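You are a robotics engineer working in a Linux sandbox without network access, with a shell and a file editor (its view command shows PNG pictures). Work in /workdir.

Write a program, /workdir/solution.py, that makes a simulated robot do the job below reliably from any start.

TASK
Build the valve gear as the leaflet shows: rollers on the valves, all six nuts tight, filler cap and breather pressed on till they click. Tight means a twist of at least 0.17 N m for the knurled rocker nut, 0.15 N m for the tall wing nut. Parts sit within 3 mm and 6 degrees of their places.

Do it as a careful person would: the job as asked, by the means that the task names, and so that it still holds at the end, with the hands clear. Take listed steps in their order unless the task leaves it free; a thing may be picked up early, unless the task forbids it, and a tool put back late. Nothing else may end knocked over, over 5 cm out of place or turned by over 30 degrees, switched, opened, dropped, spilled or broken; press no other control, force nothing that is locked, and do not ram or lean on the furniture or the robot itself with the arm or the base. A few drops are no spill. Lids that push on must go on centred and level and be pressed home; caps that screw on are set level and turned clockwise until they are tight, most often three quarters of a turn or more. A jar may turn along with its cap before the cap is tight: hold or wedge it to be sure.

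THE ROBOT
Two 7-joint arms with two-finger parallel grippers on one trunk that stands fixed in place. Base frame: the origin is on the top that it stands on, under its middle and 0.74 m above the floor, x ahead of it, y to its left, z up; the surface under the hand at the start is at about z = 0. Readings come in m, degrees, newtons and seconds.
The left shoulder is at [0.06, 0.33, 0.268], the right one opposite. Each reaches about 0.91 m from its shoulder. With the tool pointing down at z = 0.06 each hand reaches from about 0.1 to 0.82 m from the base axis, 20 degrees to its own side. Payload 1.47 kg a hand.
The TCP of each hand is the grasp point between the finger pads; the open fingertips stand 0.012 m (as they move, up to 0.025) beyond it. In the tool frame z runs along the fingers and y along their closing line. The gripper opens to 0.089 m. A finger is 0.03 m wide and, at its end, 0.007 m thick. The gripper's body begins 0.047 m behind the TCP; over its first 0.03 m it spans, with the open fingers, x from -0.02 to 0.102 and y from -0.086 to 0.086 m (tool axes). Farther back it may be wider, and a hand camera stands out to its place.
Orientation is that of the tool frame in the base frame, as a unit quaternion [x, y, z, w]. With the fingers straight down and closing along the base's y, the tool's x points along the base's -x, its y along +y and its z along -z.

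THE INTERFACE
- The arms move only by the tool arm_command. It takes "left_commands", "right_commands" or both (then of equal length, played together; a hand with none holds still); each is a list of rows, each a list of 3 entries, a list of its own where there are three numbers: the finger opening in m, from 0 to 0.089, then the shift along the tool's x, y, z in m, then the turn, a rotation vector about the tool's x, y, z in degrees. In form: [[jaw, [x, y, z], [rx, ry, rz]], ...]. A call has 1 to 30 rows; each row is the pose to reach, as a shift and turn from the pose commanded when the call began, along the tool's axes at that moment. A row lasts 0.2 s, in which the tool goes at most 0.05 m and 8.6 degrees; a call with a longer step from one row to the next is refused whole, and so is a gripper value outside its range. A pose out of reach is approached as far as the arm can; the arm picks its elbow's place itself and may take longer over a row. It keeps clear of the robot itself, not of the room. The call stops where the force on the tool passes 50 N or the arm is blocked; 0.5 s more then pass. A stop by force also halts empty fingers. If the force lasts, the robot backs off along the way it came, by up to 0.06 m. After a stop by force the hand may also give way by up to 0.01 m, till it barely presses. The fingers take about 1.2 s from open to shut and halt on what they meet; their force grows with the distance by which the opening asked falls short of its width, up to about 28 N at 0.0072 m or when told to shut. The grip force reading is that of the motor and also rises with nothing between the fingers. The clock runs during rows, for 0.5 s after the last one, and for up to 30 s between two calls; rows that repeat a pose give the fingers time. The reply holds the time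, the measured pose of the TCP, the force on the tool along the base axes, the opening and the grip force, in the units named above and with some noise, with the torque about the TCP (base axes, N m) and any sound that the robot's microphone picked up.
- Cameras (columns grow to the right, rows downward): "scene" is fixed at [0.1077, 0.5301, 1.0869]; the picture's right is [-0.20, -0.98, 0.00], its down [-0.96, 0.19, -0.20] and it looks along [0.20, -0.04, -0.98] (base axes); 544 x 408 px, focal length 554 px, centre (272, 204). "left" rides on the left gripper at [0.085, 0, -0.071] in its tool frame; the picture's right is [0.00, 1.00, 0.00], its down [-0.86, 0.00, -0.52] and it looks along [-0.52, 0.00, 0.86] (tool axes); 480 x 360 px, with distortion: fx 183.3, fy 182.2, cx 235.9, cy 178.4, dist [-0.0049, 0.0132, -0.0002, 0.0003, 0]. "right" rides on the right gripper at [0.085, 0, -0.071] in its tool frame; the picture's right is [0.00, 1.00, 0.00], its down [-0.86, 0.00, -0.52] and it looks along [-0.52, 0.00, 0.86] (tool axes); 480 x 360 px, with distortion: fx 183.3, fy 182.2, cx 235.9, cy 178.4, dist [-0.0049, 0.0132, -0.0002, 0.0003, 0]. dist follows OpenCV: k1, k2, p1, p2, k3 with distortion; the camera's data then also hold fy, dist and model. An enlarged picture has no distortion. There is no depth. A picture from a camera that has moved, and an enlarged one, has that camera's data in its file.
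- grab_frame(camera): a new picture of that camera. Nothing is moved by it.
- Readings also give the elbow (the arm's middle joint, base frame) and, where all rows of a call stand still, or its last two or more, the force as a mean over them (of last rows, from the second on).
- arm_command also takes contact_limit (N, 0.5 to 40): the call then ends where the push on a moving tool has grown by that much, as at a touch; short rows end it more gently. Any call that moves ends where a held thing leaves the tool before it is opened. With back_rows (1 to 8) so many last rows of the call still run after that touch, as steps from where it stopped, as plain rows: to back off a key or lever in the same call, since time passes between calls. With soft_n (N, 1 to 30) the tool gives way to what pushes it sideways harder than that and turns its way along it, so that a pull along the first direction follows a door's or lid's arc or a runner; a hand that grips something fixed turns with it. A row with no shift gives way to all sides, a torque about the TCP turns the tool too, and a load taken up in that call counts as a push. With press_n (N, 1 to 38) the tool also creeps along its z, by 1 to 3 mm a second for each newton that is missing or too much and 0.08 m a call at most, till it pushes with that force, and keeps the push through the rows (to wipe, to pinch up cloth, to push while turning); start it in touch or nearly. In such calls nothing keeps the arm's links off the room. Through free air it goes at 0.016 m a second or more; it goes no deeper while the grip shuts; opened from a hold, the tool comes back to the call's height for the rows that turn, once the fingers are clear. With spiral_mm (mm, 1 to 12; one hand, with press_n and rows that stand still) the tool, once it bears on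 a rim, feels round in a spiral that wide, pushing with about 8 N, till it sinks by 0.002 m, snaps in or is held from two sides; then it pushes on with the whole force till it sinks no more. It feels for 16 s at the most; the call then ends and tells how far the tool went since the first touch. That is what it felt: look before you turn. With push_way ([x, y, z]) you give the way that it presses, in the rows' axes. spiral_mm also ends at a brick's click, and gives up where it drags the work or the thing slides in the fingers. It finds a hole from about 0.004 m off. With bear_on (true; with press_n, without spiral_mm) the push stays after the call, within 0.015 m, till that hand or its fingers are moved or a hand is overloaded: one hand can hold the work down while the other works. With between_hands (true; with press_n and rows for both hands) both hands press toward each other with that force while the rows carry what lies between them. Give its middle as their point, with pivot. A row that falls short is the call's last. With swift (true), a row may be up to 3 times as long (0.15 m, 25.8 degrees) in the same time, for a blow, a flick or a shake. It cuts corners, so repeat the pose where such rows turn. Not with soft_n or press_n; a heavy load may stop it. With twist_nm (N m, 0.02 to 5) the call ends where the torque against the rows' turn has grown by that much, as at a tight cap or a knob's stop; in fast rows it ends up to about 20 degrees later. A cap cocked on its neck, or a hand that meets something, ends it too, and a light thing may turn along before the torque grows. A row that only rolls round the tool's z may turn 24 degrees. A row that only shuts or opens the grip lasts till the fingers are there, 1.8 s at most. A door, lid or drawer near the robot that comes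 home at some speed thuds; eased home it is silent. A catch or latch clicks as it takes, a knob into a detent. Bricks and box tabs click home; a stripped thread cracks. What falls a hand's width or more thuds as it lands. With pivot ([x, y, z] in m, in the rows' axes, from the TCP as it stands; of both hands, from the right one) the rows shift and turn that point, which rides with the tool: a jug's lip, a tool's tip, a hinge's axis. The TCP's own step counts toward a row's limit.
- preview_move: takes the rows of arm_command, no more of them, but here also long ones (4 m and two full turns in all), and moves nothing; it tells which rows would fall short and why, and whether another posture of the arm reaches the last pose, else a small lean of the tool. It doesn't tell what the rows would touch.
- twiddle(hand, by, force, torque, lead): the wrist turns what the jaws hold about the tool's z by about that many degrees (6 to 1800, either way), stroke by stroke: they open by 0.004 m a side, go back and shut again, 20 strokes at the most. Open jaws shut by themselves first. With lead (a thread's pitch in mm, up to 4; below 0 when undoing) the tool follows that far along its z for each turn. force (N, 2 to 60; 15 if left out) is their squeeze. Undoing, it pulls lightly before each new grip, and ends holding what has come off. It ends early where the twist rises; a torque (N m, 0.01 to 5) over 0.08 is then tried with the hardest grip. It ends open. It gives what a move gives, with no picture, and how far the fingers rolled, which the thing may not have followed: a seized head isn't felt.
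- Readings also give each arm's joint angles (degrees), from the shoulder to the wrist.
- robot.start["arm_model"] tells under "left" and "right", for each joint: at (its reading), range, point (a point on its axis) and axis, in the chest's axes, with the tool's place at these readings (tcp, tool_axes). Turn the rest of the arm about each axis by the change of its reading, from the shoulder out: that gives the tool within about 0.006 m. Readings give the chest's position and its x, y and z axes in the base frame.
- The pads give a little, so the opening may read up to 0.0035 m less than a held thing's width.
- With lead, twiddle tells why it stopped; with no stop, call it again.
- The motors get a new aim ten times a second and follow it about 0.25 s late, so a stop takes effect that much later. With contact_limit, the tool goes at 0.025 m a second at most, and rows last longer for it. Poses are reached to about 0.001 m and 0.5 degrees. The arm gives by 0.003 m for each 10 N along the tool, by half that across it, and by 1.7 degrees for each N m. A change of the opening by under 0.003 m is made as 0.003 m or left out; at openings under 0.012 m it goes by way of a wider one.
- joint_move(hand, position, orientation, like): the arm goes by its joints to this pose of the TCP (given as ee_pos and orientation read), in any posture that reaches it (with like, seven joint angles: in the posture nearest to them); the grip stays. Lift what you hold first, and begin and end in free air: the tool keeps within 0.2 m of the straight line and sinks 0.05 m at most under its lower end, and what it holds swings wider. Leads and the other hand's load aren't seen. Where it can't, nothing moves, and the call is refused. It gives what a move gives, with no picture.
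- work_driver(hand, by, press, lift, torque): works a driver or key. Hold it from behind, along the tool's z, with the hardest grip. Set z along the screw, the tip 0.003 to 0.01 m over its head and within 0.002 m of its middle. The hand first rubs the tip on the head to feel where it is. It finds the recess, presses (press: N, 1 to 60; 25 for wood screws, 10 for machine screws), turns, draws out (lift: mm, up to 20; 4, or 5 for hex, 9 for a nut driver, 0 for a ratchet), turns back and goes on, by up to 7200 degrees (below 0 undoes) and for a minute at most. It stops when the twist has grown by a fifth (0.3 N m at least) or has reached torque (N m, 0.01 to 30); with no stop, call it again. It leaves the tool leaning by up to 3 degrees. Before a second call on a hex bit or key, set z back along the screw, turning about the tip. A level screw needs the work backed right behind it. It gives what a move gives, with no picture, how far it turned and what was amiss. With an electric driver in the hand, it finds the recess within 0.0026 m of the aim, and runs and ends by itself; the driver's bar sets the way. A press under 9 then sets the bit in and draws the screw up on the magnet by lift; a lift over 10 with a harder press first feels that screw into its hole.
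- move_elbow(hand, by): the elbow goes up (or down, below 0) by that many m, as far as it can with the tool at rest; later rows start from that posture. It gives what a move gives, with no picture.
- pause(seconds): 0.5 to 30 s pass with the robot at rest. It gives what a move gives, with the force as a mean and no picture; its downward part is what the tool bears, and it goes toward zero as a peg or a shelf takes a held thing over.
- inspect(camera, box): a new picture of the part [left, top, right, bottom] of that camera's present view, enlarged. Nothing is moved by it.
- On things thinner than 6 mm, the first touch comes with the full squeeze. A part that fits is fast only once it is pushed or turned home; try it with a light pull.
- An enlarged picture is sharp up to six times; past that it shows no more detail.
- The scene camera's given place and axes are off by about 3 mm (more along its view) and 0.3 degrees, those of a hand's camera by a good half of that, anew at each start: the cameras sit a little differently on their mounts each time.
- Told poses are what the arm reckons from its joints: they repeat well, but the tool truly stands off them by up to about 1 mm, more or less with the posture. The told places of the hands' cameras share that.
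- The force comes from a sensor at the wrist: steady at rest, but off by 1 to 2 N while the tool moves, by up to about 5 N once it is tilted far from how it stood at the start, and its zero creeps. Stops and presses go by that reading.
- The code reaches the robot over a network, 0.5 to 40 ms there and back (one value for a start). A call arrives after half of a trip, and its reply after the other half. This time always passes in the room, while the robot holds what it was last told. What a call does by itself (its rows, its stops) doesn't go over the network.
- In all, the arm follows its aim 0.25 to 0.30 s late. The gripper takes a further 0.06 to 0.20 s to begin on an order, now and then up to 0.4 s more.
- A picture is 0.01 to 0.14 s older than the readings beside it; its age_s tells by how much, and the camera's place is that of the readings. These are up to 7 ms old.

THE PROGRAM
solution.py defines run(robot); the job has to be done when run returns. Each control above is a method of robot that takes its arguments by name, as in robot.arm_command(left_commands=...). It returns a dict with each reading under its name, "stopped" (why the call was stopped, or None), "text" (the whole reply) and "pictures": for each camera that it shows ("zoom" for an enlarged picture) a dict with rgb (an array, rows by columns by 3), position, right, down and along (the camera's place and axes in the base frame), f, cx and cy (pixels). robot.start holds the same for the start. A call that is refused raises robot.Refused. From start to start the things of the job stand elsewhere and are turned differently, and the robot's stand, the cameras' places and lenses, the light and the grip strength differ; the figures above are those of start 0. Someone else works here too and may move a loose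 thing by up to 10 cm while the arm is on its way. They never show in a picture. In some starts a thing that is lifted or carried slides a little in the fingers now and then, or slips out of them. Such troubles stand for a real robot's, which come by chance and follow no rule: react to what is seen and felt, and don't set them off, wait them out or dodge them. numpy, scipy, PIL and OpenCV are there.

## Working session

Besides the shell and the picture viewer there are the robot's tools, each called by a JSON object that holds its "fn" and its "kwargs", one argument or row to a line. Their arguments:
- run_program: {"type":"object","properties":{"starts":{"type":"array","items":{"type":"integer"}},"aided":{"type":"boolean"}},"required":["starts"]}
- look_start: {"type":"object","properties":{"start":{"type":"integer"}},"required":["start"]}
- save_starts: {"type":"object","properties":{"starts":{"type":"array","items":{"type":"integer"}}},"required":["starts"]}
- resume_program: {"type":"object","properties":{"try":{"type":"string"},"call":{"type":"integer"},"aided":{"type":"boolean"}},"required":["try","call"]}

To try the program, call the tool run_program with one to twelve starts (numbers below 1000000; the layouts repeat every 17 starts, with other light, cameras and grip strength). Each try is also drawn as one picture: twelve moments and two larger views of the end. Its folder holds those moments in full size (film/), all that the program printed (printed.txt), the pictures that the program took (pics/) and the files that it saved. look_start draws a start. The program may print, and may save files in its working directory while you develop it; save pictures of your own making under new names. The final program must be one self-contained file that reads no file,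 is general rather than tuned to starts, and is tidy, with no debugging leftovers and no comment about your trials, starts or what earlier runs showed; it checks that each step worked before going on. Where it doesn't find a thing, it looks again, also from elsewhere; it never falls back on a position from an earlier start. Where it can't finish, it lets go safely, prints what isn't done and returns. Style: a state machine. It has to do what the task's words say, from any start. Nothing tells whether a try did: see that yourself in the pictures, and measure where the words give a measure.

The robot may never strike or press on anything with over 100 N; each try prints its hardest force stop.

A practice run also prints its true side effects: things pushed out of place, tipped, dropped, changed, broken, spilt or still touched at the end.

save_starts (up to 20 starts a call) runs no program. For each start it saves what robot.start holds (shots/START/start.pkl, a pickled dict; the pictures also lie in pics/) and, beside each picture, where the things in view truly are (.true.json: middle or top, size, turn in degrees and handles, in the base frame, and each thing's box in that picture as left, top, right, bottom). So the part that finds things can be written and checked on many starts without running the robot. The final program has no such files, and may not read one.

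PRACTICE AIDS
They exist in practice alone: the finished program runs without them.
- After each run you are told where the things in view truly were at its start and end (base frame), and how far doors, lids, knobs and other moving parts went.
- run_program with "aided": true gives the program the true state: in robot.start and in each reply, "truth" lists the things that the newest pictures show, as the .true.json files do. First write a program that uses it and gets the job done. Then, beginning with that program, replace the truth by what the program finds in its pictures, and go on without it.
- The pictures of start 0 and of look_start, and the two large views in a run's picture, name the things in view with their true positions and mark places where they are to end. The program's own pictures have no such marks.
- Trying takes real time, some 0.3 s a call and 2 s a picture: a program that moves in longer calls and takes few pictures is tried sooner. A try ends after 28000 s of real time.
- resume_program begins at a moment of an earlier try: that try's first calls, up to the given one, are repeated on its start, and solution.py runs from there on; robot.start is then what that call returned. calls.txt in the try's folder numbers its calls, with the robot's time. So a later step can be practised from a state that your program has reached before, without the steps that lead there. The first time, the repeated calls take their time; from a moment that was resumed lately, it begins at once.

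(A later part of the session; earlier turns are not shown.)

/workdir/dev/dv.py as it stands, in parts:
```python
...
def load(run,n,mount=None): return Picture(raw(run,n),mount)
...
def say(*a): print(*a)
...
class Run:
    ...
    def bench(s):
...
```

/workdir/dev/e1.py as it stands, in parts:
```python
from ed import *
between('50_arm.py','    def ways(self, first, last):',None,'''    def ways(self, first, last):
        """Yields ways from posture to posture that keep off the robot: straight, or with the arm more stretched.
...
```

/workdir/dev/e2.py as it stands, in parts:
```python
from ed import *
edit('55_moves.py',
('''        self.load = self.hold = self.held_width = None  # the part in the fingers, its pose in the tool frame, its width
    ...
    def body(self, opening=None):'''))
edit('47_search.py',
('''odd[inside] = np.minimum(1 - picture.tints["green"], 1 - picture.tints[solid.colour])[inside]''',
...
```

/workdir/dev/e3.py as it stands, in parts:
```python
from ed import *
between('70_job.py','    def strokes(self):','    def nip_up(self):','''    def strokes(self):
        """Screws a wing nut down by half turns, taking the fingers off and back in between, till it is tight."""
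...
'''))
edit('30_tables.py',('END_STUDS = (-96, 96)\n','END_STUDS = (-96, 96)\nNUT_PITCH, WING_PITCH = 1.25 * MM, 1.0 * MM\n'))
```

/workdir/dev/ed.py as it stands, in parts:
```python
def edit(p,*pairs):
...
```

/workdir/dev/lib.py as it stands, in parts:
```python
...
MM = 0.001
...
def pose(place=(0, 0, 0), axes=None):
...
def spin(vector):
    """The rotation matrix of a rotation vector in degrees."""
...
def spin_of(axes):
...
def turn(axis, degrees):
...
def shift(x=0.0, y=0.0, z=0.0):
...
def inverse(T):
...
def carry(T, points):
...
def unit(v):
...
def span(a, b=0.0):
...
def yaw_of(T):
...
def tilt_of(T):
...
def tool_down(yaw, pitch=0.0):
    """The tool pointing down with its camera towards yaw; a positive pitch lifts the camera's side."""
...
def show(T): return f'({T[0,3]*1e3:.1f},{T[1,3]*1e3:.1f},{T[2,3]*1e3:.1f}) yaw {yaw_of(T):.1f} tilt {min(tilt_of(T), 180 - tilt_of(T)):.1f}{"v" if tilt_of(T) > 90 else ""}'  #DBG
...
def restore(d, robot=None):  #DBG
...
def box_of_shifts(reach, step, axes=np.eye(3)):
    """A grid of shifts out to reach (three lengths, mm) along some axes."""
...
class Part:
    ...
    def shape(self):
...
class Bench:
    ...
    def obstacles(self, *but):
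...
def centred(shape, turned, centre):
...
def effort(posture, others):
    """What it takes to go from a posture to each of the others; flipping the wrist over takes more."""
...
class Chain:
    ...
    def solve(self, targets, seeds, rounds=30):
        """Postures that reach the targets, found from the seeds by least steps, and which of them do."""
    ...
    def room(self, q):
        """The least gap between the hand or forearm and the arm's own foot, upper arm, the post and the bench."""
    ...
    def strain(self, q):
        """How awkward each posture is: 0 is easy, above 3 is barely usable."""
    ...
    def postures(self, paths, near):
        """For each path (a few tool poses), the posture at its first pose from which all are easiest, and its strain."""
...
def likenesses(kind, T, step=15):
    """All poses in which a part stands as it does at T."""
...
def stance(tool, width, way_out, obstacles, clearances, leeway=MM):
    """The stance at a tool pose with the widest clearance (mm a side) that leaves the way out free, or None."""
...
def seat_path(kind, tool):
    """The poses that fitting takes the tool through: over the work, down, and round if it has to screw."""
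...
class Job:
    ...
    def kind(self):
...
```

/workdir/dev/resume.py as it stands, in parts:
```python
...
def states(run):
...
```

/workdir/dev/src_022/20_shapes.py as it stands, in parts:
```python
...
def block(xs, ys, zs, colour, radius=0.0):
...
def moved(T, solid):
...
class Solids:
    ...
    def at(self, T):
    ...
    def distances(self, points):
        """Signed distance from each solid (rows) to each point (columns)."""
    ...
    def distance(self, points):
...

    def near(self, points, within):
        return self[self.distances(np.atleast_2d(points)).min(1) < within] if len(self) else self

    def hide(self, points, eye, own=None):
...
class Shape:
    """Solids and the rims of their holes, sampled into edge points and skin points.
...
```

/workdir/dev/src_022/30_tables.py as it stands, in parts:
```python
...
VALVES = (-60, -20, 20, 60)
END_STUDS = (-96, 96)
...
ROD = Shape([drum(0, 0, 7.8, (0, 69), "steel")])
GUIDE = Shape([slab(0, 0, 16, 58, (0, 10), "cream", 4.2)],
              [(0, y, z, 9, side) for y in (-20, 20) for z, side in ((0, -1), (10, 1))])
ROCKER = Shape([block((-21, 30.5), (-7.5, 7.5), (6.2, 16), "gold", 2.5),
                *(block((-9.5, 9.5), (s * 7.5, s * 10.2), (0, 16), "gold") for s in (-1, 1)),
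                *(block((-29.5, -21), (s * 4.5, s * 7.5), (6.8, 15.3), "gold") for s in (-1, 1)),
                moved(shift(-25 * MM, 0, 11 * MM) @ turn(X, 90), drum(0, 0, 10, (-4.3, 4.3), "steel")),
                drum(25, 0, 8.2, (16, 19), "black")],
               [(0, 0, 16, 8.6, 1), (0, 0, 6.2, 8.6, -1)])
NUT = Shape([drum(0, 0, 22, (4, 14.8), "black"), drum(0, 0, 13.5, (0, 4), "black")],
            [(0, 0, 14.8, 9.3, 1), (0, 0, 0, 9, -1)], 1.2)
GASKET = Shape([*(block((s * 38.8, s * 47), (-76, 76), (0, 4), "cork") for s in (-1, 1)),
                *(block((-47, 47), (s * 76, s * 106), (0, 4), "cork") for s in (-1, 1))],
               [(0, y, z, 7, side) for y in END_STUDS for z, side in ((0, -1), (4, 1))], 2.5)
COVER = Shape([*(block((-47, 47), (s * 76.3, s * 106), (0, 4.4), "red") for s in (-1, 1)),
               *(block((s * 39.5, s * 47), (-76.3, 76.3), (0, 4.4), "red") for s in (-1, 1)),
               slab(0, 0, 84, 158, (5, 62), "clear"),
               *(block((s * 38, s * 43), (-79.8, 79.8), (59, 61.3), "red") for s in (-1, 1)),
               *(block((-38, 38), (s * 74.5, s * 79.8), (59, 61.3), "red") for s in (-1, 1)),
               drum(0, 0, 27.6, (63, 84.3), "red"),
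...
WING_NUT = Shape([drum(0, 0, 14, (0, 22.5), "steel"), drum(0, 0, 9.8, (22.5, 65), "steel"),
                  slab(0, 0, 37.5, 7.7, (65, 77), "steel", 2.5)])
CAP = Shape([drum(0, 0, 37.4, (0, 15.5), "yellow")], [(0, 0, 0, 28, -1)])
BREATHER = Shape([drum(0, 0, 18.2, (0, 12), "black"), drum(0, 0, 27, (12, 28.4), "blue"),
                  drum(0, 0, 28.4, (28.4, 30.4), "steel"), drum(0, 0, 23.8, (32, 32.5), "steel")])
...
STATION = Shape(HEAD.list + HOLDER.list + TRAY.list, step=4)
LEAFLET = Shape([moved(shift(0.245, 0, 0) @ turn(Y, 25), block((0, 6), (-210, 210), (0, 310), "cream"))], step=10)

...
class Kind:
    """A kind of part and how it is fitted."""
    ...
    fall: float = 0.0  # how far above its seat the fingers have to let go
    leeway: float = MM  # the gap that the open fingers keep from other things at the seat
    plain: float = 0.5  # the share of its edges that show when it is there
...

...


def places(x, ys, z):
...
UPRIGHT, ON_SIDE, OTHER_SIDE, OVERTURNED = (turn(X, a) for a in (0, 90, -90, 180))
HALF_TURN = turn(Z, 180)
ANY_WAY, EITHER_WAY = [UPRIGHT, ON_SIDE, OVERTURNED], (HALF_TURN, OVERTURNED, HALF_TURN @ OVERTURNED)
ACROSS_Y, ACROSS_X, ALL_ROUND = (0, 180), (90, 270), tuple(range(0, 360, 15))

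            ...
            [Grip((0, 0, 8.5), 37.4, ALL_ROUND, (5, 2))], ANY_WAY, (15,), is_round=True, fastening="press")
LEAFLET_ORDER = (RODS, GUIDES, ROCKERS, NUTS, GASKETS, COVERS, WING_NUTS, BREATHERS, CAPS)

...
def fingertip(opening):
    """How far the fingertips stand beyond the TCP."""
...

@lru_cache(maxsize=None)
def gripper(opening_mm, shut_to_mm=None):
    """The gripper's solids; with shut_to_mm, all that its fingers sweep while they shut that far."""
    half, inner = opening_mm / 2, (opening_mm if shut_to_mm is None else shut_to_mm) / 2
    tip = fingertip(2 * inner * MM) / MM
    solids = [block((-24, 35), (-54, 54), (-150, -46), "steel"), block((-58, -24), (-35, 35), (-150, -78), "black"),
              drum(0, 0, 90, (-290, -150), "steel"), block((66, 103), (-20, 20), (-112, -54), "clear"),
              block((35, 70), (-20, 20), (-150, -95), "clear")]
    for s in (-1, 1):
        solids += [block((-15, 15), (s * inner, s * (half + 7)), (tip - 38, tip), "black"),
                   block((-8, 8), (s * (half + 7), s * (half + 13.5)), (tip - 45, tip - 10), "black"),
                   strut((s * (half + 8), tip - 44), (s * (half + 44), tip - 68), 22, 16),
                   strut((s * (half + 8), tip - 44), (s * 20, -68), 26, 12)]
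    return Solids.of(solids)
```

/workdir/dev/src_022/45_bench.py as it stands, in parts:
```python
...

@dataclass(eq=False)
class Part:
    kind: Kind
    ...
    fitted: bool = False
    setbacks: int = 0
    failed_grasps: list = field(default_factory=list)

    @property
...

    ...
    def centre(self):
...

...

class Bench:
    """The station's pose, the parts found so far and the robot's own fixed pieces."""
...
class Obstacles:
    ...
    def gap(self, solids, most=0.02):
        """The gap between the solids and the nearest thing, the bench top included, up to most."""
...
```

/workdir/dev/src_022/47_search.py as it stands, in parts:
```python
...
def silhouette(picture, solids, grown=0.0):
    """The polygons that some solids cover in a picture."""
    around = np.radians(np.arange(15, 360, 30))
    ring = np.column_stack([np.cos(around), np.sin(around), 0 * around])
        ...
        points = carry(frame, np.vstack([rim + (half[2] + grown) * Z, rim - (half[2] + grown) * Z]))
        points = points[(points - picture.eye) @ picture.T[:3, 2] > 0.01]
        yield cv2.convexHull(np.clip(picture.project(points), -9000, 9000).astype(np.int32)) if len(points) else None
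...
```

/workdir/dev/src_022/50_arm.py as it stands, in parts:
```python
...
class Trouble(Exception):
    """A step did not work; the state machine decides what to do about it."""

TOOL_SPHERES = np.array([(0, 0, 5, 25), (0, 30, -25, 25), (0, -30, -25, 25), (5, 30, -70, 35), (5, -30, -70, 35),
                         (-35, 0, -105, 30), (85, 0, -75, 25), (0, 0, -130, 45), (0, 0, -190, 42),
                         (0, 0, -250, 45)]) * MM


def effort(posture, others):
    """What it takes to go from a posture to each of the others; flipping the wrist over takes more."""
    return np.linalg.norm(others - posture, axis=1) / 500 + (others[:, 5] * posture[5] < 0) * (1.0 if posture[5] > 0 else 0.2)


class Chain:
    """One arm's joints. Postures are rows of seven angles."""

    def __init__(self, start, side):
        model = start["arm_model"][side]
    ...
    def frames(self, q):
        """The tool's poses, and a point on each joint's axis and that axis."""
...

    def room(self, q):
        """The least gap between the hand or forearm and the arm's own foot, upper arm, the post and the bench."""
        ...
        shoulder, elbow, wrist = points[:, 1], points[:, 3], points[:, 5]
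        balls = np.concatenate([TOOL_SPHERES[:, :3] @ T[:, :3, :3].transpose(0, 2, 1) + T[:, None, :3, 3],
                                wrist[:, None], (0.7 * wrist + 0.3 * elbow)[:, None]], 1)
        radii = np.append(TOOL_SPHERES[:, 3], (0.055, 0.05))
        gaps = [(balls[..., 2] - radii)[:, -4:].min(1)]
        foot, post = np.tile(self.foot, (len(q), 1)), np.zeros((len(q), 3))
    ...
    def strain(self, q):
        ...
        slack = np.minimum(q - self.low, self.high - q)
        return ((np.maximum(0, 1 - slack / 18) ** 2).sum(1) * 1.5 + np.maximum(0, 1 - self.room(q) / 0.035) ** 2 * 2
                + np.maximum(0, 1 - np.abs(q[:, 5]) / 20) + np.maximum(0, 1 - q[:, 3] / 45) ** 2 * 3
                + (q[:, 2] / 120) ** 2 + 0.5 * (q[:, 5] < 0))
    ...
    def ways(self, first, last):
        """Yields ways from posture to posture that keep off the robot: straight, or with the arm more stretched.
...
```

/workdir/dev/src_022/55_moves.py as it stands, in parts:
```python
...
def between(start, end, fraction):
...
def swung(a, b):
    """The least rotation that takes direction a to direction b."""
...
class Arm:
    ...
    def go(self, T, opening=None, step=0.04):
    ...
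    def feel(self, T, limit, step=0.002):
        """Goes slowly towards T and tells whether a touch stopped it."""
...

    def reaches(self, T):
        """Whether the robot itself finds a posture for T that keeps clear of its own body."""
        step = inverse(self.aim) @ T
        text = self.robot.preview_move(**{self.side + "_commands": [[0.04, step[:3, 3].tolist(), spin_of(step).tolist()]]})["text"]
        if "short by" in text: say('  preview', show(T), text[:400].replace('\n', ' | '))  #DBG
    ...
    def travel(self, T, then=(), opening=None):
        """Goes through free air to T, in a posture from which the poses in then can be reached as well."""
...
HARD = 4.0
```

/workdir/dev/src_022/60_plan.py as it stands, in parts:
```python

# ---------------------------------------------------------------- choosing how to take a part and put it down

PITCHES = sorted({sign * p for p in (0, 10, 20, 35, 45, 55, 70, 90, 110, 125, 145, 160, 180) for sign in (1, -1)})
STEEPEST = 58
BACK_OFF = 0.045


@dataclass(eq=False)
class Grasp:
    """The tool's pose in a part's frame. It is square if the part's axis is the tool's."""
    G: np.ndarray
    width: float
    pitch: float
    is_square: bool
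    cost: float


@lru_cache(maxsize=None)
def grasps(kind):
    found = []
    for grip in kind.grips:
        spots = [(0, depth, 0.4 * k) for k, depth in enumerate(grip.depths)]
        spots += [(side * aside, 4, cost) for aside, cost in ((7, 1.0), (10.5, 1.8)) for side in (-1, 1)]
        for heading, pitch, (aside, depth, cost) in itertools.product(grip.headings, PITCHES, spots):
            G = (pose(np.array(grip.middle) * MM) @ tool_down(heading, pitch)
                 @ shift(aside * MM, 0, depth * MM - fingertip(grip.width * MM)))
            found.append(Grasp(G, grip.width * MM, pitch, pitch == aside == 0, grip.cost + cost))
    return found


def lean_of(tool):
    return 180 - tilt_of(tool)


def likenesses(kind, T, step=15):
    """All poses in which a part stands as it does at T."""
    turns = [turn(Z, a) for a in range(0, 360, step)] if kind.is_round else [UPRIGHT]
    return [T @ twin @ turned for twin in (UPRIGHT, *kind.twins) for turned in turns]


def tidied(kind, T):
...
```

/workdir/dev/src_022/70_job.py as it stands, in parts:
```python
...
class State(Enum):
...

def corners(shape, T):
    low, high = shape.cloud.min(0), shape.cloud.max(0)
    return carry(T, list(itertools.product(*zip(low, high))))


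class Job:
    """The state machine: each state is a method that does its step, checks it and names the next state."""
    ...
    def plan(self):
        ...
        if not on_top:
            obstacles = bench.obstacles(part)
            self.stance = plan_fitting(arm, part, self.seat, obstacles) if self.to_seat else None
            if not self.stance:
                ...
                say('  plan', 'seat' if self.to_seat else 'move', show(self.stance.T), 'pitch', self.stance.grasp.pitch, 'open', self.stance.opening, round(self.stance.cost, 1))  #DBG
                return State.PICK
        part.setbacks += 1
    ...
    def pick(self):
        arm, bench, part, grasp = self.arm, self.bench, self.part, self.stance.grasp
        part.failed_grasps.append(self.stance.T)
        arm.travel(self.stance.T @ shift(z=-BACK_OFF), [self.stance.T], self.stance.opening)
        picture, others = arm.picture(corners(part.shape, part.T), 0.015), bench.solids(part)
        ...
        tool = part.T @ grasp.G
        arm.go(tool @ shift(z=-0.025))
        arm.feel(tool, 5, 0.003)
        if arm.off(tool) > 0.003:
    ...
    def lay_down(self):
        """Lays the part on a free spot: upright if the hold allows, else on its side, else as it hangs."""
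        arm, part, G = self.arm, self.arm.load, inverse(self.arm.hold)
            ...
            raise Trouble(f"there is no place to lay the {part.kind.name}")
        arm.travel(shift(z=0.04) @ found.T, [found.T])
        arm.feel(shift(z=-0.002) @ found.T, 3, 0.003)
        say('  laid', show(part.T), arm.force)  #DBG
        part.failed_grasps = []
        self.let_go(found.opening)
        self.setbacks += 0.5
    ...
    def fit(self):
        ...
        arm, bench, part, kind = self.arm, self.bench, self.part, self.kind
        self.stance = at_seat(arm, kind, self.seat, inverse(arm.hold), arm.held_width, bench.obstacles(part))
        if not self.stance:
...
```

```bash
cd /workdir && cat > dev/d9.py <<'E'
from d3 import *
d=[d for d in states('022_start38') if d['state']=='FIT' and d['t']>580][0]
job=restore(d)[0]; arm,bench,part,kind=job.arm,job.bench,job.part,job.kind
print(show(job.seat)); G=inverse(arm.hold); obs=bench.obstacles(part)
for T in likenesses(kind,job.seat)[::2]:
    tool=centred(kind.shape,T,carry(job.seat,kind.shape.centre))@G
    s=stance(tool,0.022,Z,obs,(4,2),kind.leeway)
    (q,),(st,)=arm.chain.postures([seat_path(kind,tool)],arm.q)
    rooms=[]; qq=q
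    for P in seat_path(kind,tool):
        qq=arm.chain.solve(P,qq[None])[0][0]; rooms.append((round(arm.chain.room(qq[None])[0]*1e3),round(arm.chain.strain(qq[None])[0],1)))
    print(round(yaw_of(tool)),s and round(s.cost,2),np.round(q),round(st,2),round(effort(arm.q,q[None])[0],2),rooms)
E
./py dev/d9.py
```

```text
(240.4,382.5,94.3) yaw 0.0 tilt 0.1
-15 0.0 [ 13. -69. -24. 166. -22.  82.  -7.] 2.0 0.4 [(51, np.float64(0.1)), (8, np.float64(2.0)), (14, np.float64(1.4)), (20, np.float64(1.0)), (26, np.float64(0.7))]
15 0.0 [ 13. -68. -23. 166. -22.  82.  22.] 2.01 0.36 [(48, np.float64(0.1)), (8, np.float64(2.0)), (14, np.float64(1.5)), (20, np.float64(1.0)), (19, np.float64(1.0))]
45 0.0 [ 12. -68. -23. 166. -22.  82.  52.] 2.04 0.32 [(51, np.float64(0.1)), (8, np.float64(2.0)), (13, np.float64(1.5)), (20, np.float64(1.0)), (26, np.float64(0.7))]
75 0.0 [ 13. -69. -24. 166. -22.  82.  82.] 2.06 0.29 [(50, np.float64(0.1)), (7, np.float64(2.1)), (13, np.float64(1.5)), (20, np.float64(1.0)), (26, np.float64(0.7))]
105 0.0 [ 13. -69. -24. 166. -22.  82. 112.] 2.11 0.27 [(43, np.float64(0.1)), (7, np.float64(2.1)), (13, np.float64(1.5)), (19, np.float64(1.0)), (26, np.float64(0.7))]
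135 0.0 [ 13. -69. -24. 166. -22.  82. 142.] 2.17 0.27 [(44, np.float64(0.1)), (6, np.float64(2.2)), (12, np.float64(1.6)), (19, np.float64(1.1)), (25, np.float64(0.7))]
165 0.0 [ 34. -32. -34. 147. 161. -62.  -1.] 1.12 1.55 [(18, np.float64(1.1)), (35, np.float64(0.6)), (58, np.float64(0.7)), (52, np.float64(0.7)), (53, np.float64(0.8))]
-165 0.0 [-38. -67.  17. 166.  16.  80. 162.] 3.0 0.17 [(-3, np.float64(2.5)), (3, np.float64(2.7)), (0, np.float64(3.0)), (0, np.float64(3.0)), (2, np.float64(2.7))]
-135 0.0 [ 35. -32. -34. 147. 160. -62.  59.] 1.28 1.49 [(15, np.float64(1.3)), (33, np.float64(0.6)), (35, np.float64(0.7)), (58, np.float64(0.7)), (52, np.float64(0.8))]
-105 0.0 [ 20. -27. -25. 146. 167. -60.  80.] 1.11 1.47 [(45, np.float64(1.0)), (60, np.float64(1.0)), (18, np.float64(1.1)), (60, np.float64(0.7)), (63, np.float64(0.7))]
-75 0.0 [ 35. -31. -34. 147. 160. -62. 120.] 0.76 1.47 [(43, np.float64(0.6)), (59, np.float64(0.6)), (34, np.float64(0.7)), (35, np.float64(0.7)), (59, np.float64(0.8))]
-45 0.0 [ 20. -27. -25. 146. 167. -60. 139.] 1.13 1.45 [(51, np.float64(1.0)), (64, np.float64(1.0)), (61, np.float64(0.6)), (18, np.float64(1.1)), (61, np.float64(0.7))]
```

```bash
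cd /workdir/dev && cat > /tmp/e.py <<'E'
from ed import *
edit('20_shapes.py',('''    def near(self, points, within):
        return self[self.distances(np.atleast_2d(points)).min(1) < within] if len(self) else self
''','''    def hulls(self, grown=0.0):
        """For each solid, 24 points whose convex hull it fills."""
        ring = np.array([spin(Z * a) @ X for a in range(15, 360, 30)]) / np.cos(np.radians(15))
        half, radius = self.half[:, None], self.radius[:, None, None]
        rim, end = np.sign(ring) * (half - radius) + (radius + grown) * ring, (half + grown) * Z
        points = np.concatenate([rim + end, rim - end], 1)
        return points @ self.frames[:, :3, :3].transpose(0, 2, 1) + self.frames[:, None, :3, 3]
'''))
between('47_search.py','    around = np.radians(np.arange(15, 360, 30))','        points = points[(points - picture.eye)','''    for points in solids.hulls(grown):
''')
between('30_tables.py','LEAFLET = Shape','@dataclass(eq=False)\nclass Kind','''LEAFLET = Shape([moved(shift(0.245, 0, 0) @ turn(Y, 25), block((0, 6), (-210, 210), heights, "cream"))
                 for heights in ((0, 30), (30, 60), (60, 110), (110, 190), (190, 310))], step=10)


@dataclass(eq=False)
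class Grip:
    """Where the pads can pinch a part (mm): the middle of the closing line, the width there, the turns that take y
    to that line, and how far the fingertips may reach past it. A grip that costs 1 only serves to move the part."""
    middle: tuple
    width: float
    ways: list
    depth: float
    cost: float = 0.0


''')
between('30_tables.py','ACROSS_Y, ACROSS_X, ALL_ROUND','LEAFLET_ORDER =','''ALL_ROUND = [turn(Z, a) for a in range(0, 360, 15)]
ACROSS_X, ACROSS_Y, ACROSS_Z = ALL_ROUND[6::12], ALL_ROUND[::12], [ON_SIDE, OTHER_SIDE]

RODS = Kind("pushrod", ROD, "steel", places(25, VALVES, 14.5), 0.0355,
            [Grip((0, 0, z), 7.8, ALL_ROUND, 7) for z in (62, 7)], [ON_SIDE], (10,), (OVERTURNED,), True,
            homes=places(36, (-281, -241, -201, -161), 4.5), slant=57, plain=0.35)
GUIDES = Kind("pushrod guide", GUIDE, "cream", places(25, (-40, 40), 50), 0.034,
              [Grip((0, 0, 5), 58, ACROSS_Y, 3), Grip((0, 0, 5), 16, ACROSS_X, 3, 0.5),
               Grip((0, 0, 5), 10, ACROSS_Z, 6, 1)], [UPRIGHT, turn(Y, 90)], (18,), EITHER_WAY, slant=23)
ROCKERS = Kind("rocker", ROCKER, "gold", places(0, VALVES, 77.8), 0.0232,
               [Grip((0, 0, 10), 20.4, ACROSS_Y, 6), Grip((0.5, 0, 11), 60, ACROSS_X, 7, 1),
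                Grip((0, 0, 11), 15, ACROSS_Y, 7, 1), Grip((0, 0, 8), 16, ACROSS_Z, 7, 1)],
               ANY_WAY + [OTHER_SIDE], (18,), slant=34)
NUTS = Kind("knurled nut", NUT, "black", places(0, VALVES, 94), 0.013,
            [Grip((0, 0, 9.5), 22, ALL_ROUND, 3.5), Grip((0, 0, 7.4), 14.8, ACROSS_Z, 7, 1)],
            ANY_WAY, (20, 40), is_round=True, fastening="twiddle", torque=0.17)
GASKETS = Kind("gasket", GASKET, "cork", places(0, [0], 50), 0.025,
               [Grip((x, 0, 2), 8.2, ACROSS_X, 3) for x in (-42.9, 42.9)], [UPRIGHT], (5,), EITHER_WAY,
               slant=5, fall=0.013, leeway=-2)
COVERS = Kind("cover", COVER, "red", places(0, [0], 54), 0.021,
              [Grip((0, 0, 76), 27.6, ALL_ROUND, 8)], [UPRIGHT], (5,), slant=12, plain=0.4)
WING_NUTS = Kind("wing nut", WING_NUT, "steel", places(0, END_STUDS, 58.4), 0.0166,
                 [Grip((0, 0, 73), 7.7, ACROSS_Y, 7), Grip((0, 0, 40), 9.8, ALL_ROUND, 7, 1),
                  Grip((0, 0, 14), 14, ALL_ROUND, 7, 1)], [ON_SIDE], (10,), (HALF_TURN,),
                 homes=places(-36, (-276, -166), 22), plain=0.35, fastening="strokes", torque=0.15)
BREATHERS = Kind("breather", BREATHER, "cream", places(0, [-52], 118.4), 0.011,
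                 [Grip((0, 0, 23), 27, ALL_ROUND, 8), Grip((0, 0, 16.25), 32.5, ACROSS_Z, 7, 1)],
                 ANY_WAY, (15, 30), is_round=True, fastening="press")
CAPS = Kind("filler cap", CAP, "yellow", places(0, [0], 129.4), 0.01,
            [Grip((0, 0, 8.5), 37.4, ALL_ROUND, 5), Grip((0, 0, 7.75), 15.5, ACROSS_Z, 9, 1)],
            ANY_WAY, (15,), is_round=True, fastening="press")
''')
edit('30_tables.py',('    leeway: float = MM  # the gap that the open fingers keep from other things at the seat','    leeway: int = 0  # the gap (mm) that the open fingers keep from other things at the seat'))
open('/workdir/dev/src/30_tables.py','a').write('''

@lru_cache(maxsize=None)
def gripper_points(opening_mm, shut_to_mm):
    """Points (columns of x, y, z, 1) all over the gripper as it shuts, closest together on the fingers."""
    solids, points = gripper(opening_mm, shut_to_mm), []
    for frame, half in zip(solids.frames, solids.half):
        behind = max(0.0, -frame[2, 3] - 0.01)
        half = half + min(0.1 * behind, 2 * MM)
        ranges = [np.linspace(-h, h, 2 + int(2 * h / (4 * MM + 0.05 * behind))) for h in half]
        grid = np.stack(np.meshgrid(*ranges), -1).reshape(-1, 3)
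        points.append(carry(frame, grid[(np.abs(grid) == half).any(1)]))
    points = np.vstack(points)
    return np.insert(points[solids.distance(points) < 8 * MM], 3, 1, axis=1).T.astype(np.float32)
''')
open('/workdir/dev/src/45_bench.py','a').write('''

class Relief:
    """The bench as seen from above: the height of the highest thing on each square millimetre."""
    CORNER = np.array([-0.4, -0.7, 0])

    def __init__(self, solids):
        self.heights, self.grown = np.zeros((1800, 1300), np.float32), {}
        for hull in sorted(solids.hulls(), key=lambda hull: hull[:, 2].max()):
            pixels = np.round((hull - self.CORNER)[:, :2] / MM).astype(np.int32)
            cv2.fillConvexPoly(self.heights, cv2.convexHull(pixels), float(hull[:, 2].max()))

    def rise(self, tools, points, leeway):
        """How far each tool pose has to rise for its points to be above all things, grown by leeway (mm)."""
        if leeway not in self.grown:
            disc = cv2.getStructuringElement(cv2.MORPH_ELLIPSE, (2 * abs(leeway) + 1,) * 2)
            self.grown[leeway] = (cv2.dilate if leeway > 0 else cv2.erode)(self.heights, disc)
        rows, rises = (pose(-self.CORNER) @ tools).astype(np.float32), [np.zeros(0)]
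        for i in range(0, len(rows), 200):
            x, y, z = (rows[i:i + 200, k] @ points for k in range(3))
            rises.append((cv2.remap(self.grown[leeway], x / MM, y / MM, cv2.INTER_NEAREST) - z).max(1))
        return np.concatenate(rises)
''')
between('50_arm.py','TOOL_SPHERES =','def effort','''TOOL_SPHERES = np.array([(0, 0, 5, 25), (0, 30, -25, 25), (0, -30, -25, 25), (5, 30, -70, 35), (5, -30, -70, 35),
                         (-35, 0, -105, 30), (85, 0, -75, 25), (0, 0, -130, 45), (0, 0, -190, 42),
                         (0, 0, -250, 45)]) * MM
FOOT_GUARD = np.array([(x, side * y, z, distance) for side in (-1, 1) for x, y, z, distance in (
    (0, 30, -40, 101), (0, 60, -80, 90), (85, 0, -80, 86), (-40, 0, -80, 85), (0, 60, 0, 69), (40, 60, 0, 51),
    (-40, 60, 0, 48))]) * MM  # points of the tool frame, and how far the arm keeps them from its own foot's axis


def carry_all(poses, points):
    """The points as carried by each of many poses."""
    return points @ poses[:, :3, :3].transpose(0, 2, 1) + poses[:, None, :3, 3]


''')
edit('50_arm.py',('''    def room(self, q):''','''    def off_foot(self, tools):
        """For each tool pose, how much farther the hand is from the arm's own foot than it has to be."""
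        points = carry_all(tools, FOOT_GUARD[:, :3]) - self.foot
        points[..., 2] = np.maximum(0, points[..., 2] - 0.25)
        return (np.linalg.norm(points, axis=2) - FOOT_GUARD[:, 3]).min(1)

    def room(self, q):'''),
('''        balls = np.concatenate([TOOL_SPHERES[:, :3] @ T[:, :3, :3].transpose(0, 2, 1) + T[:, None, :3, 3],
                                wrist[:, None], (0.7 * wrist + 0.3 * elbow)[:, None]], 1)''','''        forearm = 0.7 * wrist + 0.3 * elbow
        balls = np.concatenate([carry_all(T, TOOL_SPHERES[:, :3]), wrist[:, None], forearm[:, None]], 1)'''),
('gaps = [(balls[..., 2] - radii)[:, -4:].min(1)]','gaps = [(balls[..., 2] - radii)[:, -4:].min(1), self.off_foot(T)]'),
('''(np.maximum(0, 1 - slack / 18) ** 2).sum(1) * 1.5 + np.maximum(0, 1 - self.room(q) / 0.035) ** 2 * 2
''','''np.maximum(0, 1 - slack / 18) ** 2 @ (4.5, 4.5, 4.5, 1.5, 4.5, 4.5, 4.5)
                + np.maximum(0, 1 - self.room(q) / 0.035) ** 2 * 2
'''))
open('/workdir/dev/src/60_plan.py','w').write('''

# ---------------------------------------------------------------- choosing how to take a part and put it down

STEEPEST = 58  # how far the tool may lean
MARGINS = ((6, 3, 0.0), (4, 1, 0.4), (2, 0, 1.0))  # the gaps (mm) inside and outside the open fingers, and their cost
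OFFSETS = np.array([0, -4, 4, -8, 8, -12, 12, -18, 18, -27, 27, -34, 34]) * MM  # along a grip, from its middle
PITCHES = np.array([tool_down(0, pitch) for pitch in np.arange(0, 360, 11.25)])


@dataclass
class Stance:
    """A pose of the tool at a part, the opening with which the fingers come or go, and how awkward it all is.
    For taking a part: also the tool's pose in the part's frame, the width there, and whether it suits the seat."""
    T: np.ndarray
    opening: float
    cost: float
    G: np.ndarray = None
    width: float = 0.0
    to_seat: bool = False


def lean_of(tools):
    return np.degrees(np.arccos(np.clip(-tools[..., 2, 2], -1, 1)))


def lifted(tools, heights):
    """Tool poses raised at right angles to their closing lines, so that what is between the pads stays there."""
    up = unit(Z - tools[..., 2:3, 1] * tools[..., :3, 1])
    tools = tools.copy()
    tools[..., :3, 3] += up * np.expand_dims(heights / up[..., 2], -1)
    return tools


def corners(shape, T):
    low, high = shape.cloud.min(0), shape.cloud.max(0)
    return carry(T, list(itertools.product(*zip(low, high))))


def likenesses(kind, T):
    """All poses in which a part stands as it does at T."""
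    return [centred(kind.shape, T @ twin @ turned, carry(T, kind.shape.centre))
            for twin in (UPRIGHT, *kind.twins) for turned in (ALL_ROUND if kind.is_round else [UPRIGHT])]


def tidied(kind, T):
    """The same pose with the part's z as high as its twins allow and, if it is round, its y level."""
    T = max((centred(kind.shape, T @ twin, carry(T, kind.shape.centre)) for twin in (UPRIGHT, *kind.twins)),
            key=lambda twin: round(twin[2, 2], 3))
    return T @ turn(Z, np.degrees(np.arctan2(-T[2, 1], -T[2, 0]))) if kind.is_round and abs(T[2, 2]) < 0.999 else T


def nearest_likeness(kind, target, T):
    """The pose, of those in which a part stands as at target, to which it turns least from T."""
    twins = [centred(kind.shape, target @ twin, carry(target, kind.shape.centre)) for twin in (UPRIGHT, *kind.twins)]
    if kind.is_round:
        twins = [pose(twin[:3, 3], swung(T[:3, 2], twin[:3, 2])[:3, :3] @ T[:3, :3]) for twin in twins]
    return min(twins, key=lambda twin: span(spin_of(twin @ inverse(T))))


def lies_on(upper, lower):
    """Whether lifting the lower part would lift the upper one."""
    cloud = carry(upper.T, upper.shape.cloud)
    return any(lower.shape.solids.at(shift(z=z) @ lower.T).distance(cloud).min() < -2 * MM for z in (0.006, 0.014, 0.03))


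@lru_cache(maxsize=None)
def faces(shape, grip, way):
    """Points between the two faces that a grip pinches, and points at which the part is wider than that."""
    frame = pose(np.array(grip.middle) * MM) @ grip.ways[way]
    grid, across = carry(frame, box_of_shifts((50, 0, 50), 1)), frame[:3, 1] * MM
    within, beyond = ([shape.solids.distance(grid + side * (grip.width / 2 + more) * across) < 0 for side in (-1, 1)]
                      for more in (-0.15, 1.3))
    return grid[within[0] & within[1]], np.vstack([grid[beyond[0] | beyond[1]][::3], 10 * Z + 10])


def bite(tools, points, width):
    """For each tool pose, how far inside the pads' outline the innermost of the points lies."""
    x, z = (tools[:, :3, k] @ points.T - (tools[:, :3, k] * tools[:, :3, 3]).sum(1)[:, None] for k in (0, 2))
    return np.minimum(0.015 - np.abs(x), fingertip(width) - z).max(1)


def grasps(part, grip, way, relief):
    """Yields tool poses at which the pads pinch a part one way, as deep as the things round it allow:
    for each margin, the poses, their costs and the opening."""
    frame, width = part.T @ pose(np.array(grip.middle) * MM) @ grip.ways[way], grip.width * MM
    tools = frame @ PITCHES @ shift(z=grip.depth * MM - fingertip(width))
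    tools = tools[(lean_of(tools) < STEEPEST) & (abs(frame[2, 1]) < 0.5)]
    along = min(frame[:3, 0], frame[:3, 2], key=lambda axis: abs(axis[2]))
    nominal = np.concatenate([pose(offset * along) @ tools for offset in OFFSETS])
    pitch = np.degrees(np.arccos(np.minimum(1, np.abs(nominal[:, :3, 2] @ frame[:3, :3]).max(1))))
    prior = grip.cost + np.repeat(np.abs(OFFSETS), len(tools)) / 0.015 + lean_of(nominal) / 50 + pitch / 80
    pinched, wider = (carry(part.T, points) for points in faces(part.shape, grip, way))
    for clearance, leeway, cost in MARGINS:
        opening = round(grip.width) + 2 * clearance
        points, i = gripper_points(opening, round(grip.width)), np.nonzero(bite(nominal, pinched, width) > 2 * MM)[0]
        rise = np.maximum(0, relief.rise(nominal[i], points, leeway) + 0.8 * MM)
        tools = lifted(nominal[i], rise)
        depth = bite(tools, pinched, width)
        reach = ((corners(part.shape, part.T) - tools[:, None, :3, 3]) @ tools[:, :3, 2:3]).min((1, 2))
        fine = (depth > 2 * MM) & (bite(tools, wider, width) < -MM) & (reach > -0.04)
        for height in (0.0, 0.006, 0.015):
            fine[fine] = relief.rise(lifted(tools[fine], height), points, leeway) < 0
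        costs = prior[i] + cost + rise / 0.02 + 4 * np.maximum(0, 1 - depth / 0.006) ** 2
        yield tools[fine], costs[fine], opening * MM


def settlings(part, G, width):
    """The ways to let a part go over the bench, squarely or askew, for each tool pose G in the part's frame:
    their costs, the directions in the part's frame that then point up, and the heights of its centre."""
    shape, back, angles = part.shape, -G[:, :3, 2], np.radians(np.arange(0, 85, 12))[:, None]
    own = shape.solids.hulls().reshape(-1, 3) - shape.centre
    hand = carry_all(G, gripper(round(width / MM) + 12, round(width / MM)).hulls().reshape(-1, 3)) - shape.centre
    found, urge = [], 3 * (1 + part.moves)
    for rest, twin in itertools.product([UPRIGHT] + part.kind.rests, (UPRIGHT, *part.kind.twins)):
        up = np.tile((rest @ twin)[2, :3], (len(G), 1))
        up = unit(back * (1, 1, 0) + 1e-6 * X) if part.kind.is_round and abs(rest[2, 2]) < 0.5 else up
        aside = unit(back - (back * up).sum(1)[:, None] * up + 1e-6 * np.roll(up, 1, 1))
        ups = np.cos(angles) * up[:, None] + np.sin(angles) * aside[:, None]
        height, lean = -(ups @ own.T).min(2), np.degrees(np.arccos(np.clip((ups * back[:, None]).sum(2), -1, 1)))
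        drop = np.maximum(0, 1.5 * MM - (ups @ hand.transpose(0, 2, 1)).min(2) - height)
        may_topple = np.cumsum(np.diff(height, append=0) < 0, 1) * angles.T > 0
        cost = (urge * (tilt_of(rest) / 90 + 3 * may_topple) + np.degrees(angles.T) / 24 + drop / 0.003
                + np.abs(height - height[:, :1]) / 0.008 + lean / 100 + 100 * (lean > STEEPEST + 8))
        found.append((cost, ups, height + drop))
    return [np.concatenate(columns, 1) for columns in zip(*found)]


def suits_seat(kind, grip, G):
    """Which tool poses in a part's frame leave the tool upright enough to fit the part; a fastener needs it square."""
    lean = np.min([lean_of(twin @ G) for twin in (UPRIGHT, *kind.twins)], 0)
    is_square = (lean < 1) & (np.linalg.norm(G[:, :2, 3], axis=1) < MM)
    return (grip.cost < 1) & (lean < kind.slant if kind.slant else is_square)


def easiest(arm, stances, path_of):
    """The stances that the arm can take along a path of poses, the least awkward first."""
    if not stances:
        return []
    postures, strains = arm.chain.postures([path_of(s.T) for s in stances], arm.q)
    for s, cost in zip(stances, 0.7 * strains + effort(arm.q, postures)):
        s.cost += cost
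    return sorted((s for s, strain in zip(stances, strains) if strain < HARD), key=lambda s: s.cost)


def at_part(arm, part, seat):
    """The best stance for taking a part: straight to its seat, if one is given, or else to a free spot; or None."""
    kind, relief, best = part.kind, Relief(arm.bench.solids(part)), {}
    for grip, way in ((grip, way) for grip in kind.grips for way in range(len(grip.ways))):
        for tools, costs, opening in grasps(part, grip, way, relief):
            if not len(tools):
                continue
            G, width = inverse(part.T) @ tools, grip.width * MM
            costs = costs + 2 * np.maximum(0, 1 - arm.chain.off_foot(tools) / 0.02) ** 2
            for failed in part.failed_grasps:
                costs += 2 * np.maximum(0, 1 - np.linalg.norm((tools - failed)[:, :3, :3], axis=(1, 2)) / 0.6)
            routes = {False: costs + 3 + settlings(part, G, width)[0].min(1),
                      True: costs + 100 * ~(suits_seat(kind, grip, G) & (seat is not None))}
            for (to_seat, costs), i in itertools.product(routes.items(), range(len(tools))):
                key = (grip, to_seat, *np.round(tools[i, :3, :3], 2).ravel())
                if costs[i] < (best[key].cost if key in best else 50):
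                    best[key] = Stance(tools[i], opening, costs[i], G[i], width, to_seat)
    waiting, ready, previews = sorted(best.values(), key=lambda s: s.cost), [], 0
    while (waiting or ready) and previews < 40:
        if waiting and (not ready or waiting[0].cost + 0.7 < ready[0].cost):
            ready = sorted(ready + easiest(arm, waiting[:32], lambda T: [lifted(T, 0.045), T]), key=lambda s: s.cost)
            waiting = waiting[32:]
            continue
        found = ready.pop(0)
        if not found.to_seat or at_seat(arm, kind, seat, found.G, found.width, relief):
            previews += 1
            if arm.reaches(found.T, found.opening):
                return found
    return None


def seat_path(kind, tool):
    """The poses that fitting takes the tool through: over the work, down, and round if it has to screw."""
    return [shift(z=0.07) @ tool, tool] + [tool @ turn(Z, a) for a in (60, 120, 180) if kind.torque]


def at_seat(arm, kind, seat, G, width, relief):
    """The best stance for fitting a part that is held at G (the tool's pose in the part's frame), or None."""
    tools, stances = shift(z=kind.fall) @ np.array(likenesses(kind, seat)) @ G, {}
    for clearance, cost in ((2, 0.5), (4, 0.0)):
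        opening = round(width / MM) + 2 * clearance
        rise = relief.rise(tools, gripper_points(opening, round(width / MM)), kind.leeway)
        for i in np.nonzero((rise < MM) & (lean_of(tools) < kind.slant + 4))[0]:
            stances[i] = Stance(tools[i], opening * MM, cost)
    return next(iter(easiest(arm, list(stances.values()), lambda T: seat_path(kind, T))), None)


def free_spots(bench, part):
    """A few places on the bare bench, near a part, with room round them for it and the hand."""
    spots = carry(bench.station, box_of_shifts((200, 280, 0), 20)) * (1, 1, 0)
    solids = bench.solids(part)
    room = np.min([solids.distance(spots + height * Z) for height in (0.003, 0.06)], 0) - part.shape.reach
    reach = np.linalg.norm(spots - bench.feet[0], axis=1)
    cost = np.linalg.norm(spots - part.centre, axis=1) + 6 * np.maximum(0, 0.06 - room) + 4 * np.maximum(0, 0.26 - reach)
    chosen = []
    for i in np.argsort(cost):
        if len(chosen) < 3 and room[i] > 0.012 and all(span(spots[i], spot) > 0.06 for spot in chosen):
            chosen.append(spots[i])
    return chosen


def at_rest(arm):
    """The best stance for letting the part in the fingers go over a free spot, as near to upright as may be; or None."""
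    part, G, width = arm.load, inverse(arm.hold), round(arm.held_width / MM)
    relief, spots = Relief(arm.bench.solids(part)), free_spots(arm.bench, part)
    (costs,), (ups,), (heights,) = settlings(part, G[None], arm.held_width)
    for k in np.argsort(costs)[:20]:
        tools = np.reshape([centred(part.shape, turned @ swung(ups[k], Z), spot + (heights[k] + MM) * Z) @ G
                            for spot in spots for turned in ALL_ROUND[::2]], (-1, 4, 4))
        is_free = relief.rise(tools, gripper_points(width + 12, width), 8) < 0
        stances = [Stance(tools[i], (width + 12) * MM, 0.3 * (i // 12)) for i in np.nonzero(is_free)[0]]
        for found in easiest(arm, stances, lambda T: [shift(z=0.06) @ T, T]):
            return found
    return None
''')
edit('45_bench.py',('    setbacks: int = 0\n','    setbacks: int = 0\n    moves: int = 0  # how often it was laid down on the way to its seat\n'))
edit('55_moves.py',('def reaches(self, T):','def reaches(self, T, opening):'),('[[0.04, step[:3, 3].tolist()','[[opening, step[:3, 3].tolist()'))
edit('70_job.py',('''def corners(shape, T):
    low, high = shape.cloud.min(0), shape.cloud.max(0)
    return carry(T, list(itertools.product(*zip(low, high))))


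''',''))
between('70_job.py','            obstacles = bench.obstacles(part)\n            self.stance = plan_fitting','                return State.PICK','''            self.stance = at_part(arm, part, self.seat if self.to_seat else None)
            if self.stance:
                self.to_seat = self.stance.to_seat
                say('  plan', 'seat' if self.to_seat else 'move', show(self.stance.T), 'G', show(self.stance.G), 'w', self.stance.width, 'open', self.stance.opening, round(self.stance.cost, 1))  #DBG
''')
edit('70_job.py',('arm, bench, part, grasp = self.arm, self.bench, self.part, self.stance.grasp','arm, bench, part, grasp = self.arm, self.bench, self.part, self.stance'),
('''        part.failed_grasps.append(self.stance.T)
        arm.travel(self.stance.T @ shift(z=-BACK_OFF), [self.stance.T], self.stance.opening)''','''        part.failed_grasps.append(grasp.T)
        arm.travel(shift(z=0.03) @ lifted(grasp.T, 0.015), [grasp.T], grasp.opening)'''),
('''        arm.go(tool @ shift(z=-0.025))
        arm.feel(tool, 5, 0.003)''','''        arm.go(shift(z=0.012) @ lifted(tool, 0.015))
        if not arm.feel(lifted(tool, 0.015), 5, 0.004):
            arm.feel(tool, 5, 0.003)'''),
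('at_seat(arm, kind, self.seat, inverse(arm.hold), arm.held_width, bench.obstacles(part))','at_seat(arm, kind, self.seat, inverse(arm.hold), arm.held_width, Relief(bench.solids(part)))'),
('        part.failed_grasps = []\n','        part.failed_grasps, part.moves = [], part.moves + 1\n'))
between('70_job.py','        """Lays the part on a free spot: upright','        arm.travel(shift(z=0.04) @ found.T','''        """Lays the part on a free spot, to take it better from there."""
        arm, part, found = self.arm, self.arm.load, at_rest(self.arm)
        if not found:
            raise Trouble(f"there is no place to lay the {part.kind.name}")
''')
E
PYTHONPATH=. python3 /tmp/e.py; grep -n "\.near(" src/*; cat > /workdir/dev/sim.py <<'E'
from dv import *
import pickle
class FakeArm(Arm):
    def __init__(s,d,bench):
        s.chain=Chain.__new__(Chain); s.chain.__dict__.update(d['chain']); s.q=d['q']; s.T=s.aim=d['T']; s.bench=bench; s.load=None; s.width=s.opening=0.04; s.previews=0; s.side='left'
    def reaches(s,T,opening):
        s.previews+=1; return s.chain.off_foot(T[None])[0]>0.011
def scene(d):
    b=Bench(d['feet']); b.station=d['station']
    b.parts=[Part(LEAFLET_ORDER[k],T,fitted=f,measured=m) for k,T,f,m in d['parts']]
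    steps=[(k,s) for k in LEAFLET_ORDER for s in k.seats][-d['steps']:]
    part=b.parts[d['i']]
    return FakeArm(d,b),part,(b.station@steps[0][1] if steps[0][0] is part.kind else None)
def tell(arm,part,f):
    if not f: return 'NONE'
    grip=[g for g in part.kind.grips if abs(g.width*MM-f.width)<1e-6]
    b=max(bite(f.G[None],faces(part.shape,g,w)[0],f.width)[0] for g in grip for w in range(len(g.ways)) if abs(g.ways[w][:3,1]@f.G[:3,1])>0.999)
    s=f"{'seat' if f.to_seat else 'move'} c{f.cost:.1f} lean {lean_of(f.T):.0f} G {show(f.G)} w{f.width*1e3:.0f}/{f.opening*1e3:.0f} bite {b*1e3:.1f} foot {arm.chain.off_foot(f.T[None])[0]*1e3:.0f} gap {arm.bench.obstacles(part).gap(gripper(round(f.opening*1e3),round(f.width*1e3)).at(f.T))*1e3:.1f}"
    if not f.to_seat:
        arm.load,arm.hold,arm.held_width=part,inverse(f.G),f.width
        r=at_rest(arm); arm.load=None
        if r: P=r.T@inverse(f.G); s+=f" -> tilt {tilt_of(P):.0f} lean {lean_of(r.T):.0f} low {carry(P,part.shape.cloud)[:,2].min()*1e3:.1f} c{r.cost:.1f}"
        else: s+=' -> NO REST'
    return s
if __name__=='__main__':
    for s,d in pickle.load(open('/workdir/dev/fails022.pkl','rb')).items():
        arm,part,seat=scene(d); t=time.time(); f=at_part(arm,part,seat); t=time.time()-t
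        print(s,part.kind.name,f'{t:.1f}s p{arm.previews}',tell(arm,part,f))
E
cd /workdir; ./py dev/sim.py
```

```text
34 rocker 0.6s p1 move c9.4 lean 5 G (0.1,0.0,-9.8) yaw -180.0 tilt 0.0 w20/32 bite 14.2 foot 332 gap 0.8 -> tilt 180 lean 0 low 1.0 c0.2
35 pushrod guide 0.3s p1 move c6.6 lean 34 G (0.0,12.2,30.5) yaw 90.0 tilt 33.8v w16/28 bite 5.4 foot 14 gap 0.8 -> tilt 0 lean 34 low 1.2 c0.2
36 knurled nut 0.5s p1 move c5.7 lean 34 G (7.6,-2.0,34.1) yaw -15.0 tilt 33.8v w22/34 bite 4.8 foot 39 gap 2.5 -> tilt 0 lean 34 low 1.0 c0.8
37 gasket 0.1s p0 NONE
38 knurled nut 0.3s p1 move c4.0 lean 8 G (7.7,2.1,31.2) yaw 15.0 tilt 0.0v w22/34 bite 8.0 foot 165 gap 0.9 -> tilt 0 lean 0 low 1.0 c0.2
39 rocker 0.2s p1 seat c4.8 lean 20 G (-21.7,-0.0,31.5) yaw 0.0 tilt 11.2v w20/24 bite 5.8 foot 45 gap 0.8
40 pushrod guide 0.2s p5 NONE
41 rocker 0.1s p1 move c9.8 lean 53 G (0.5,-16.1,-7.1) yaw 90.0 tilt 67.5 w60/72 bite 5.2 foot 185 gap 1.9 -> tilt 90 lean 23 low 1.2 c0.2
42 pushrod guide 0.3s p4 move c6.9 lean 34 G (-6.1,-0.0,28.2) yaw 180.0 tilt 33.8v w58/66 bite 4.1 foot 16 gap 0.8 -> tilt 0 lean 34 low 1.0 c0.3
43 pushrod guide 0.2s p1 seat c1.1 lean 0 G (12.0,-0.0,23.2) yaw -0.0 tilt 0.0v w58/70 bite 7.0 foot 283 gap 1.4
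45 pushrod guide 0.1s p1 move c6.0 lean 23 G (-0.0,-16.4,30.6) yaw -90.0 tilt 22.5v w16/24 bite 5.3 foot 138 gap 0.8 -> tilt 0 lean 22 low 1.0 c0.3
```

```bash
cd /workdir && cat > dev/d9.py <<'E'
from sim import *
F=pickle.load(open('/workdir/dev/fails022.pkl','rb'))
for s in (40,34):
    arm,part,seat=scene(F[s]); rel=Relief(arm.bench.solids(part)); v=part.centre-arm.chain.foot
    print(s,show(part.T),'dir from foot',np.degrees(np.arctan2(v[1],v[0])))
    L=[]
    for grip in part.kind.grips:
        for w in range(len(grip.ways)):
            for tools,costs,op in grasps(part,grip,w,rel):
                if len(tools):
                    G=inverse(part.T)@tools; c,ups,h=settlings(part,G,grip.width*MM); k=c.argmin(1)
                    L+=[(arm.chain.off_foot(T[None])[0],co,c[i,k[i]],ups[i,k[i]],grip.width,op,T) for i,(T,co) in enumerate(zip(tools,costs))]
    if s==40: L.sort(key=lambda l:-l[0])
    else: L=[l for l in L if l[3][2]>-0.6]; L.sort(key=lambda l:l[1]+l[2])
    for l in L[:8]:
        (q,),(st,)=arm.chain.postures([[l[-1]]],arm.q)
        print(f'  foot {l[0]*1e3:.0f} c{l[1]:.1f} rest {l[2]:.1f} {l[3].round(2)} w{l[4]} {l[5]} {show(l[-1])} strain {st:.1f}',q.round())
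E
./py dev/d9.py
```

```text
40 (186.4,302.5,-0.3) yaw 51.8 tilt 0.1 dir from foot -12.326683239659593
  foot 17 c5.1 rest 0.1 [0. 0. 1.] w16 0.02 (204.3,288.5,32.6) yaw -38.2 tilt 11.1v strain 5.7 [ -15.  -17.    2.  175. -149.  -18.   99.]
  foot 8 c2.9 rest 0.2 [0. 0. 1.] w58 0.066 (185.8,301.7,29.7) yaw -128.1 tilt 22.6v strain 1.7 [ -11.   11.  -10.  157. -157.  -35.    8.]
  foot 8 c3.5 rest 0.2 [0. 0. 1.] w58 0.062 (185.8,301.7,29.7) yaw -128.1 tilt 22.6v strain 1.7 [ -11.   11.  -10.  157. -157.  -35.    8.]
  foot 4 c0.9 rest 0.2 [0. 0. 1.] w58 0.066 (188.6,305.3,24.6) yaw -128.2 tilt 11.3v strain 2.4 [  43.    2.  -56.  163. -160.  -27.   20.]
  foot 4 c1.5 rest 0.2 [0. 0. 1.] w58 0.062 (188.6,305.3,24.6) yaw -128.2 tilt 11.3v strain 2.4 [  43.    2.  -56.  163. -160.  -27.   20.]
  foot 1 c0.7 rest 0.2 [0. 0. 1.] w58 0.07 (186.2,302.1,24.7) yaw -128.2 tilt 11.3v strain 2.8 [  32.    1.  -43.  163. -162.  -26.   23.]
  foot 1 c1.1 rest 0.2 [0. 0. 1.] w58 0.066 (186.2,302.1,24.6) yaw -128.2 tilt 11.3v strain 2.8 [  32.    1.  -43.  163. -162.  -26.   23.]
  foot 1 c1.7 rest 0.2 [0. 0. 1.] w58 0.062 (186.2,302.1,24.6) yaw -128.2 tilt 11.3v strain 2.8 [  32.    1.  -43.  163. -162.  -26.   23.]
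34 (183.0,761.8,17.6) yaw -98.4 tilt 4.8v dir from foot 74.10831162470622
  foot 304 c2.3 rest 4.8 [ 0.    0.91 -0.41] w60 0.07200000000000001 (176.4,763.1,27.4) yaw 172.4 tilt 11.2v strain 0.0 [-77.  19.  -1. 129.  18.  37.  79.]
  foot 304 c2.7 rest 4.8 [ 0.    0.91 -0.41] w60 0.068 (176.4,763.1,27.2) yaw 172.4 tilt 11.2v strain 0.0 [-77.  19.  -1. 129.  18.  37.  79.]
  foot 310 c2.7 rest 4.8 [-0.   -0.91 -0.41] w60 0.07200000000000001 (189.7,761.2,27.8) yaw -9.5 tilt 13.2v strain 0.0 [-71.  21.   1. 126. -17.  42. -64.]
  foot 300 c3.6 rest 3.9 [ 0.    0.98 -0.21] w60 0.07200000000000001 (171.6,763.9,28.4) yaw -1.8 tilt 55.3v strain 0.0 [ -89.   33.   -9.  118.   60.   72. -147.]
  foot 303 c2.9 rest 4.8 [ 0.    0.91 -0.41] w60 0.07200000000000001 (172.5,763.7,27.4) yaw 172.4 tilt 11.2v strain 0.0 [-78.  19.  -1. 129.  18.  37.  78.]
  foot 304 c1.9 rest 5.9 [ 0.    0.91 -0.41] w60 0.07200000000000001 (180.4,762.5,27.4) yaw 172.4 tilt 11.2v strain 0.0 [-77.  19.  -1. 129.  18.  37.  79.]
  foot 310 c3.0 rest 4.8 [-0.   -0.91 -0.41] w60 0.068 (189.7,761.2,27.6) yaw -9.5 tilt 13.2v strain 0.0 [-71.  21.   1. 126. -17.  42. -64.]
  foot 300 c3.9 rest 3.9 [ 0.    0.98 -0.21] w60 0.068 (171.6,763.9,28.2) yaw -1.8 tilt 55.3v strain 0.0 [ -89.   33.   -9.  118.   60.   72. -147.]
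```

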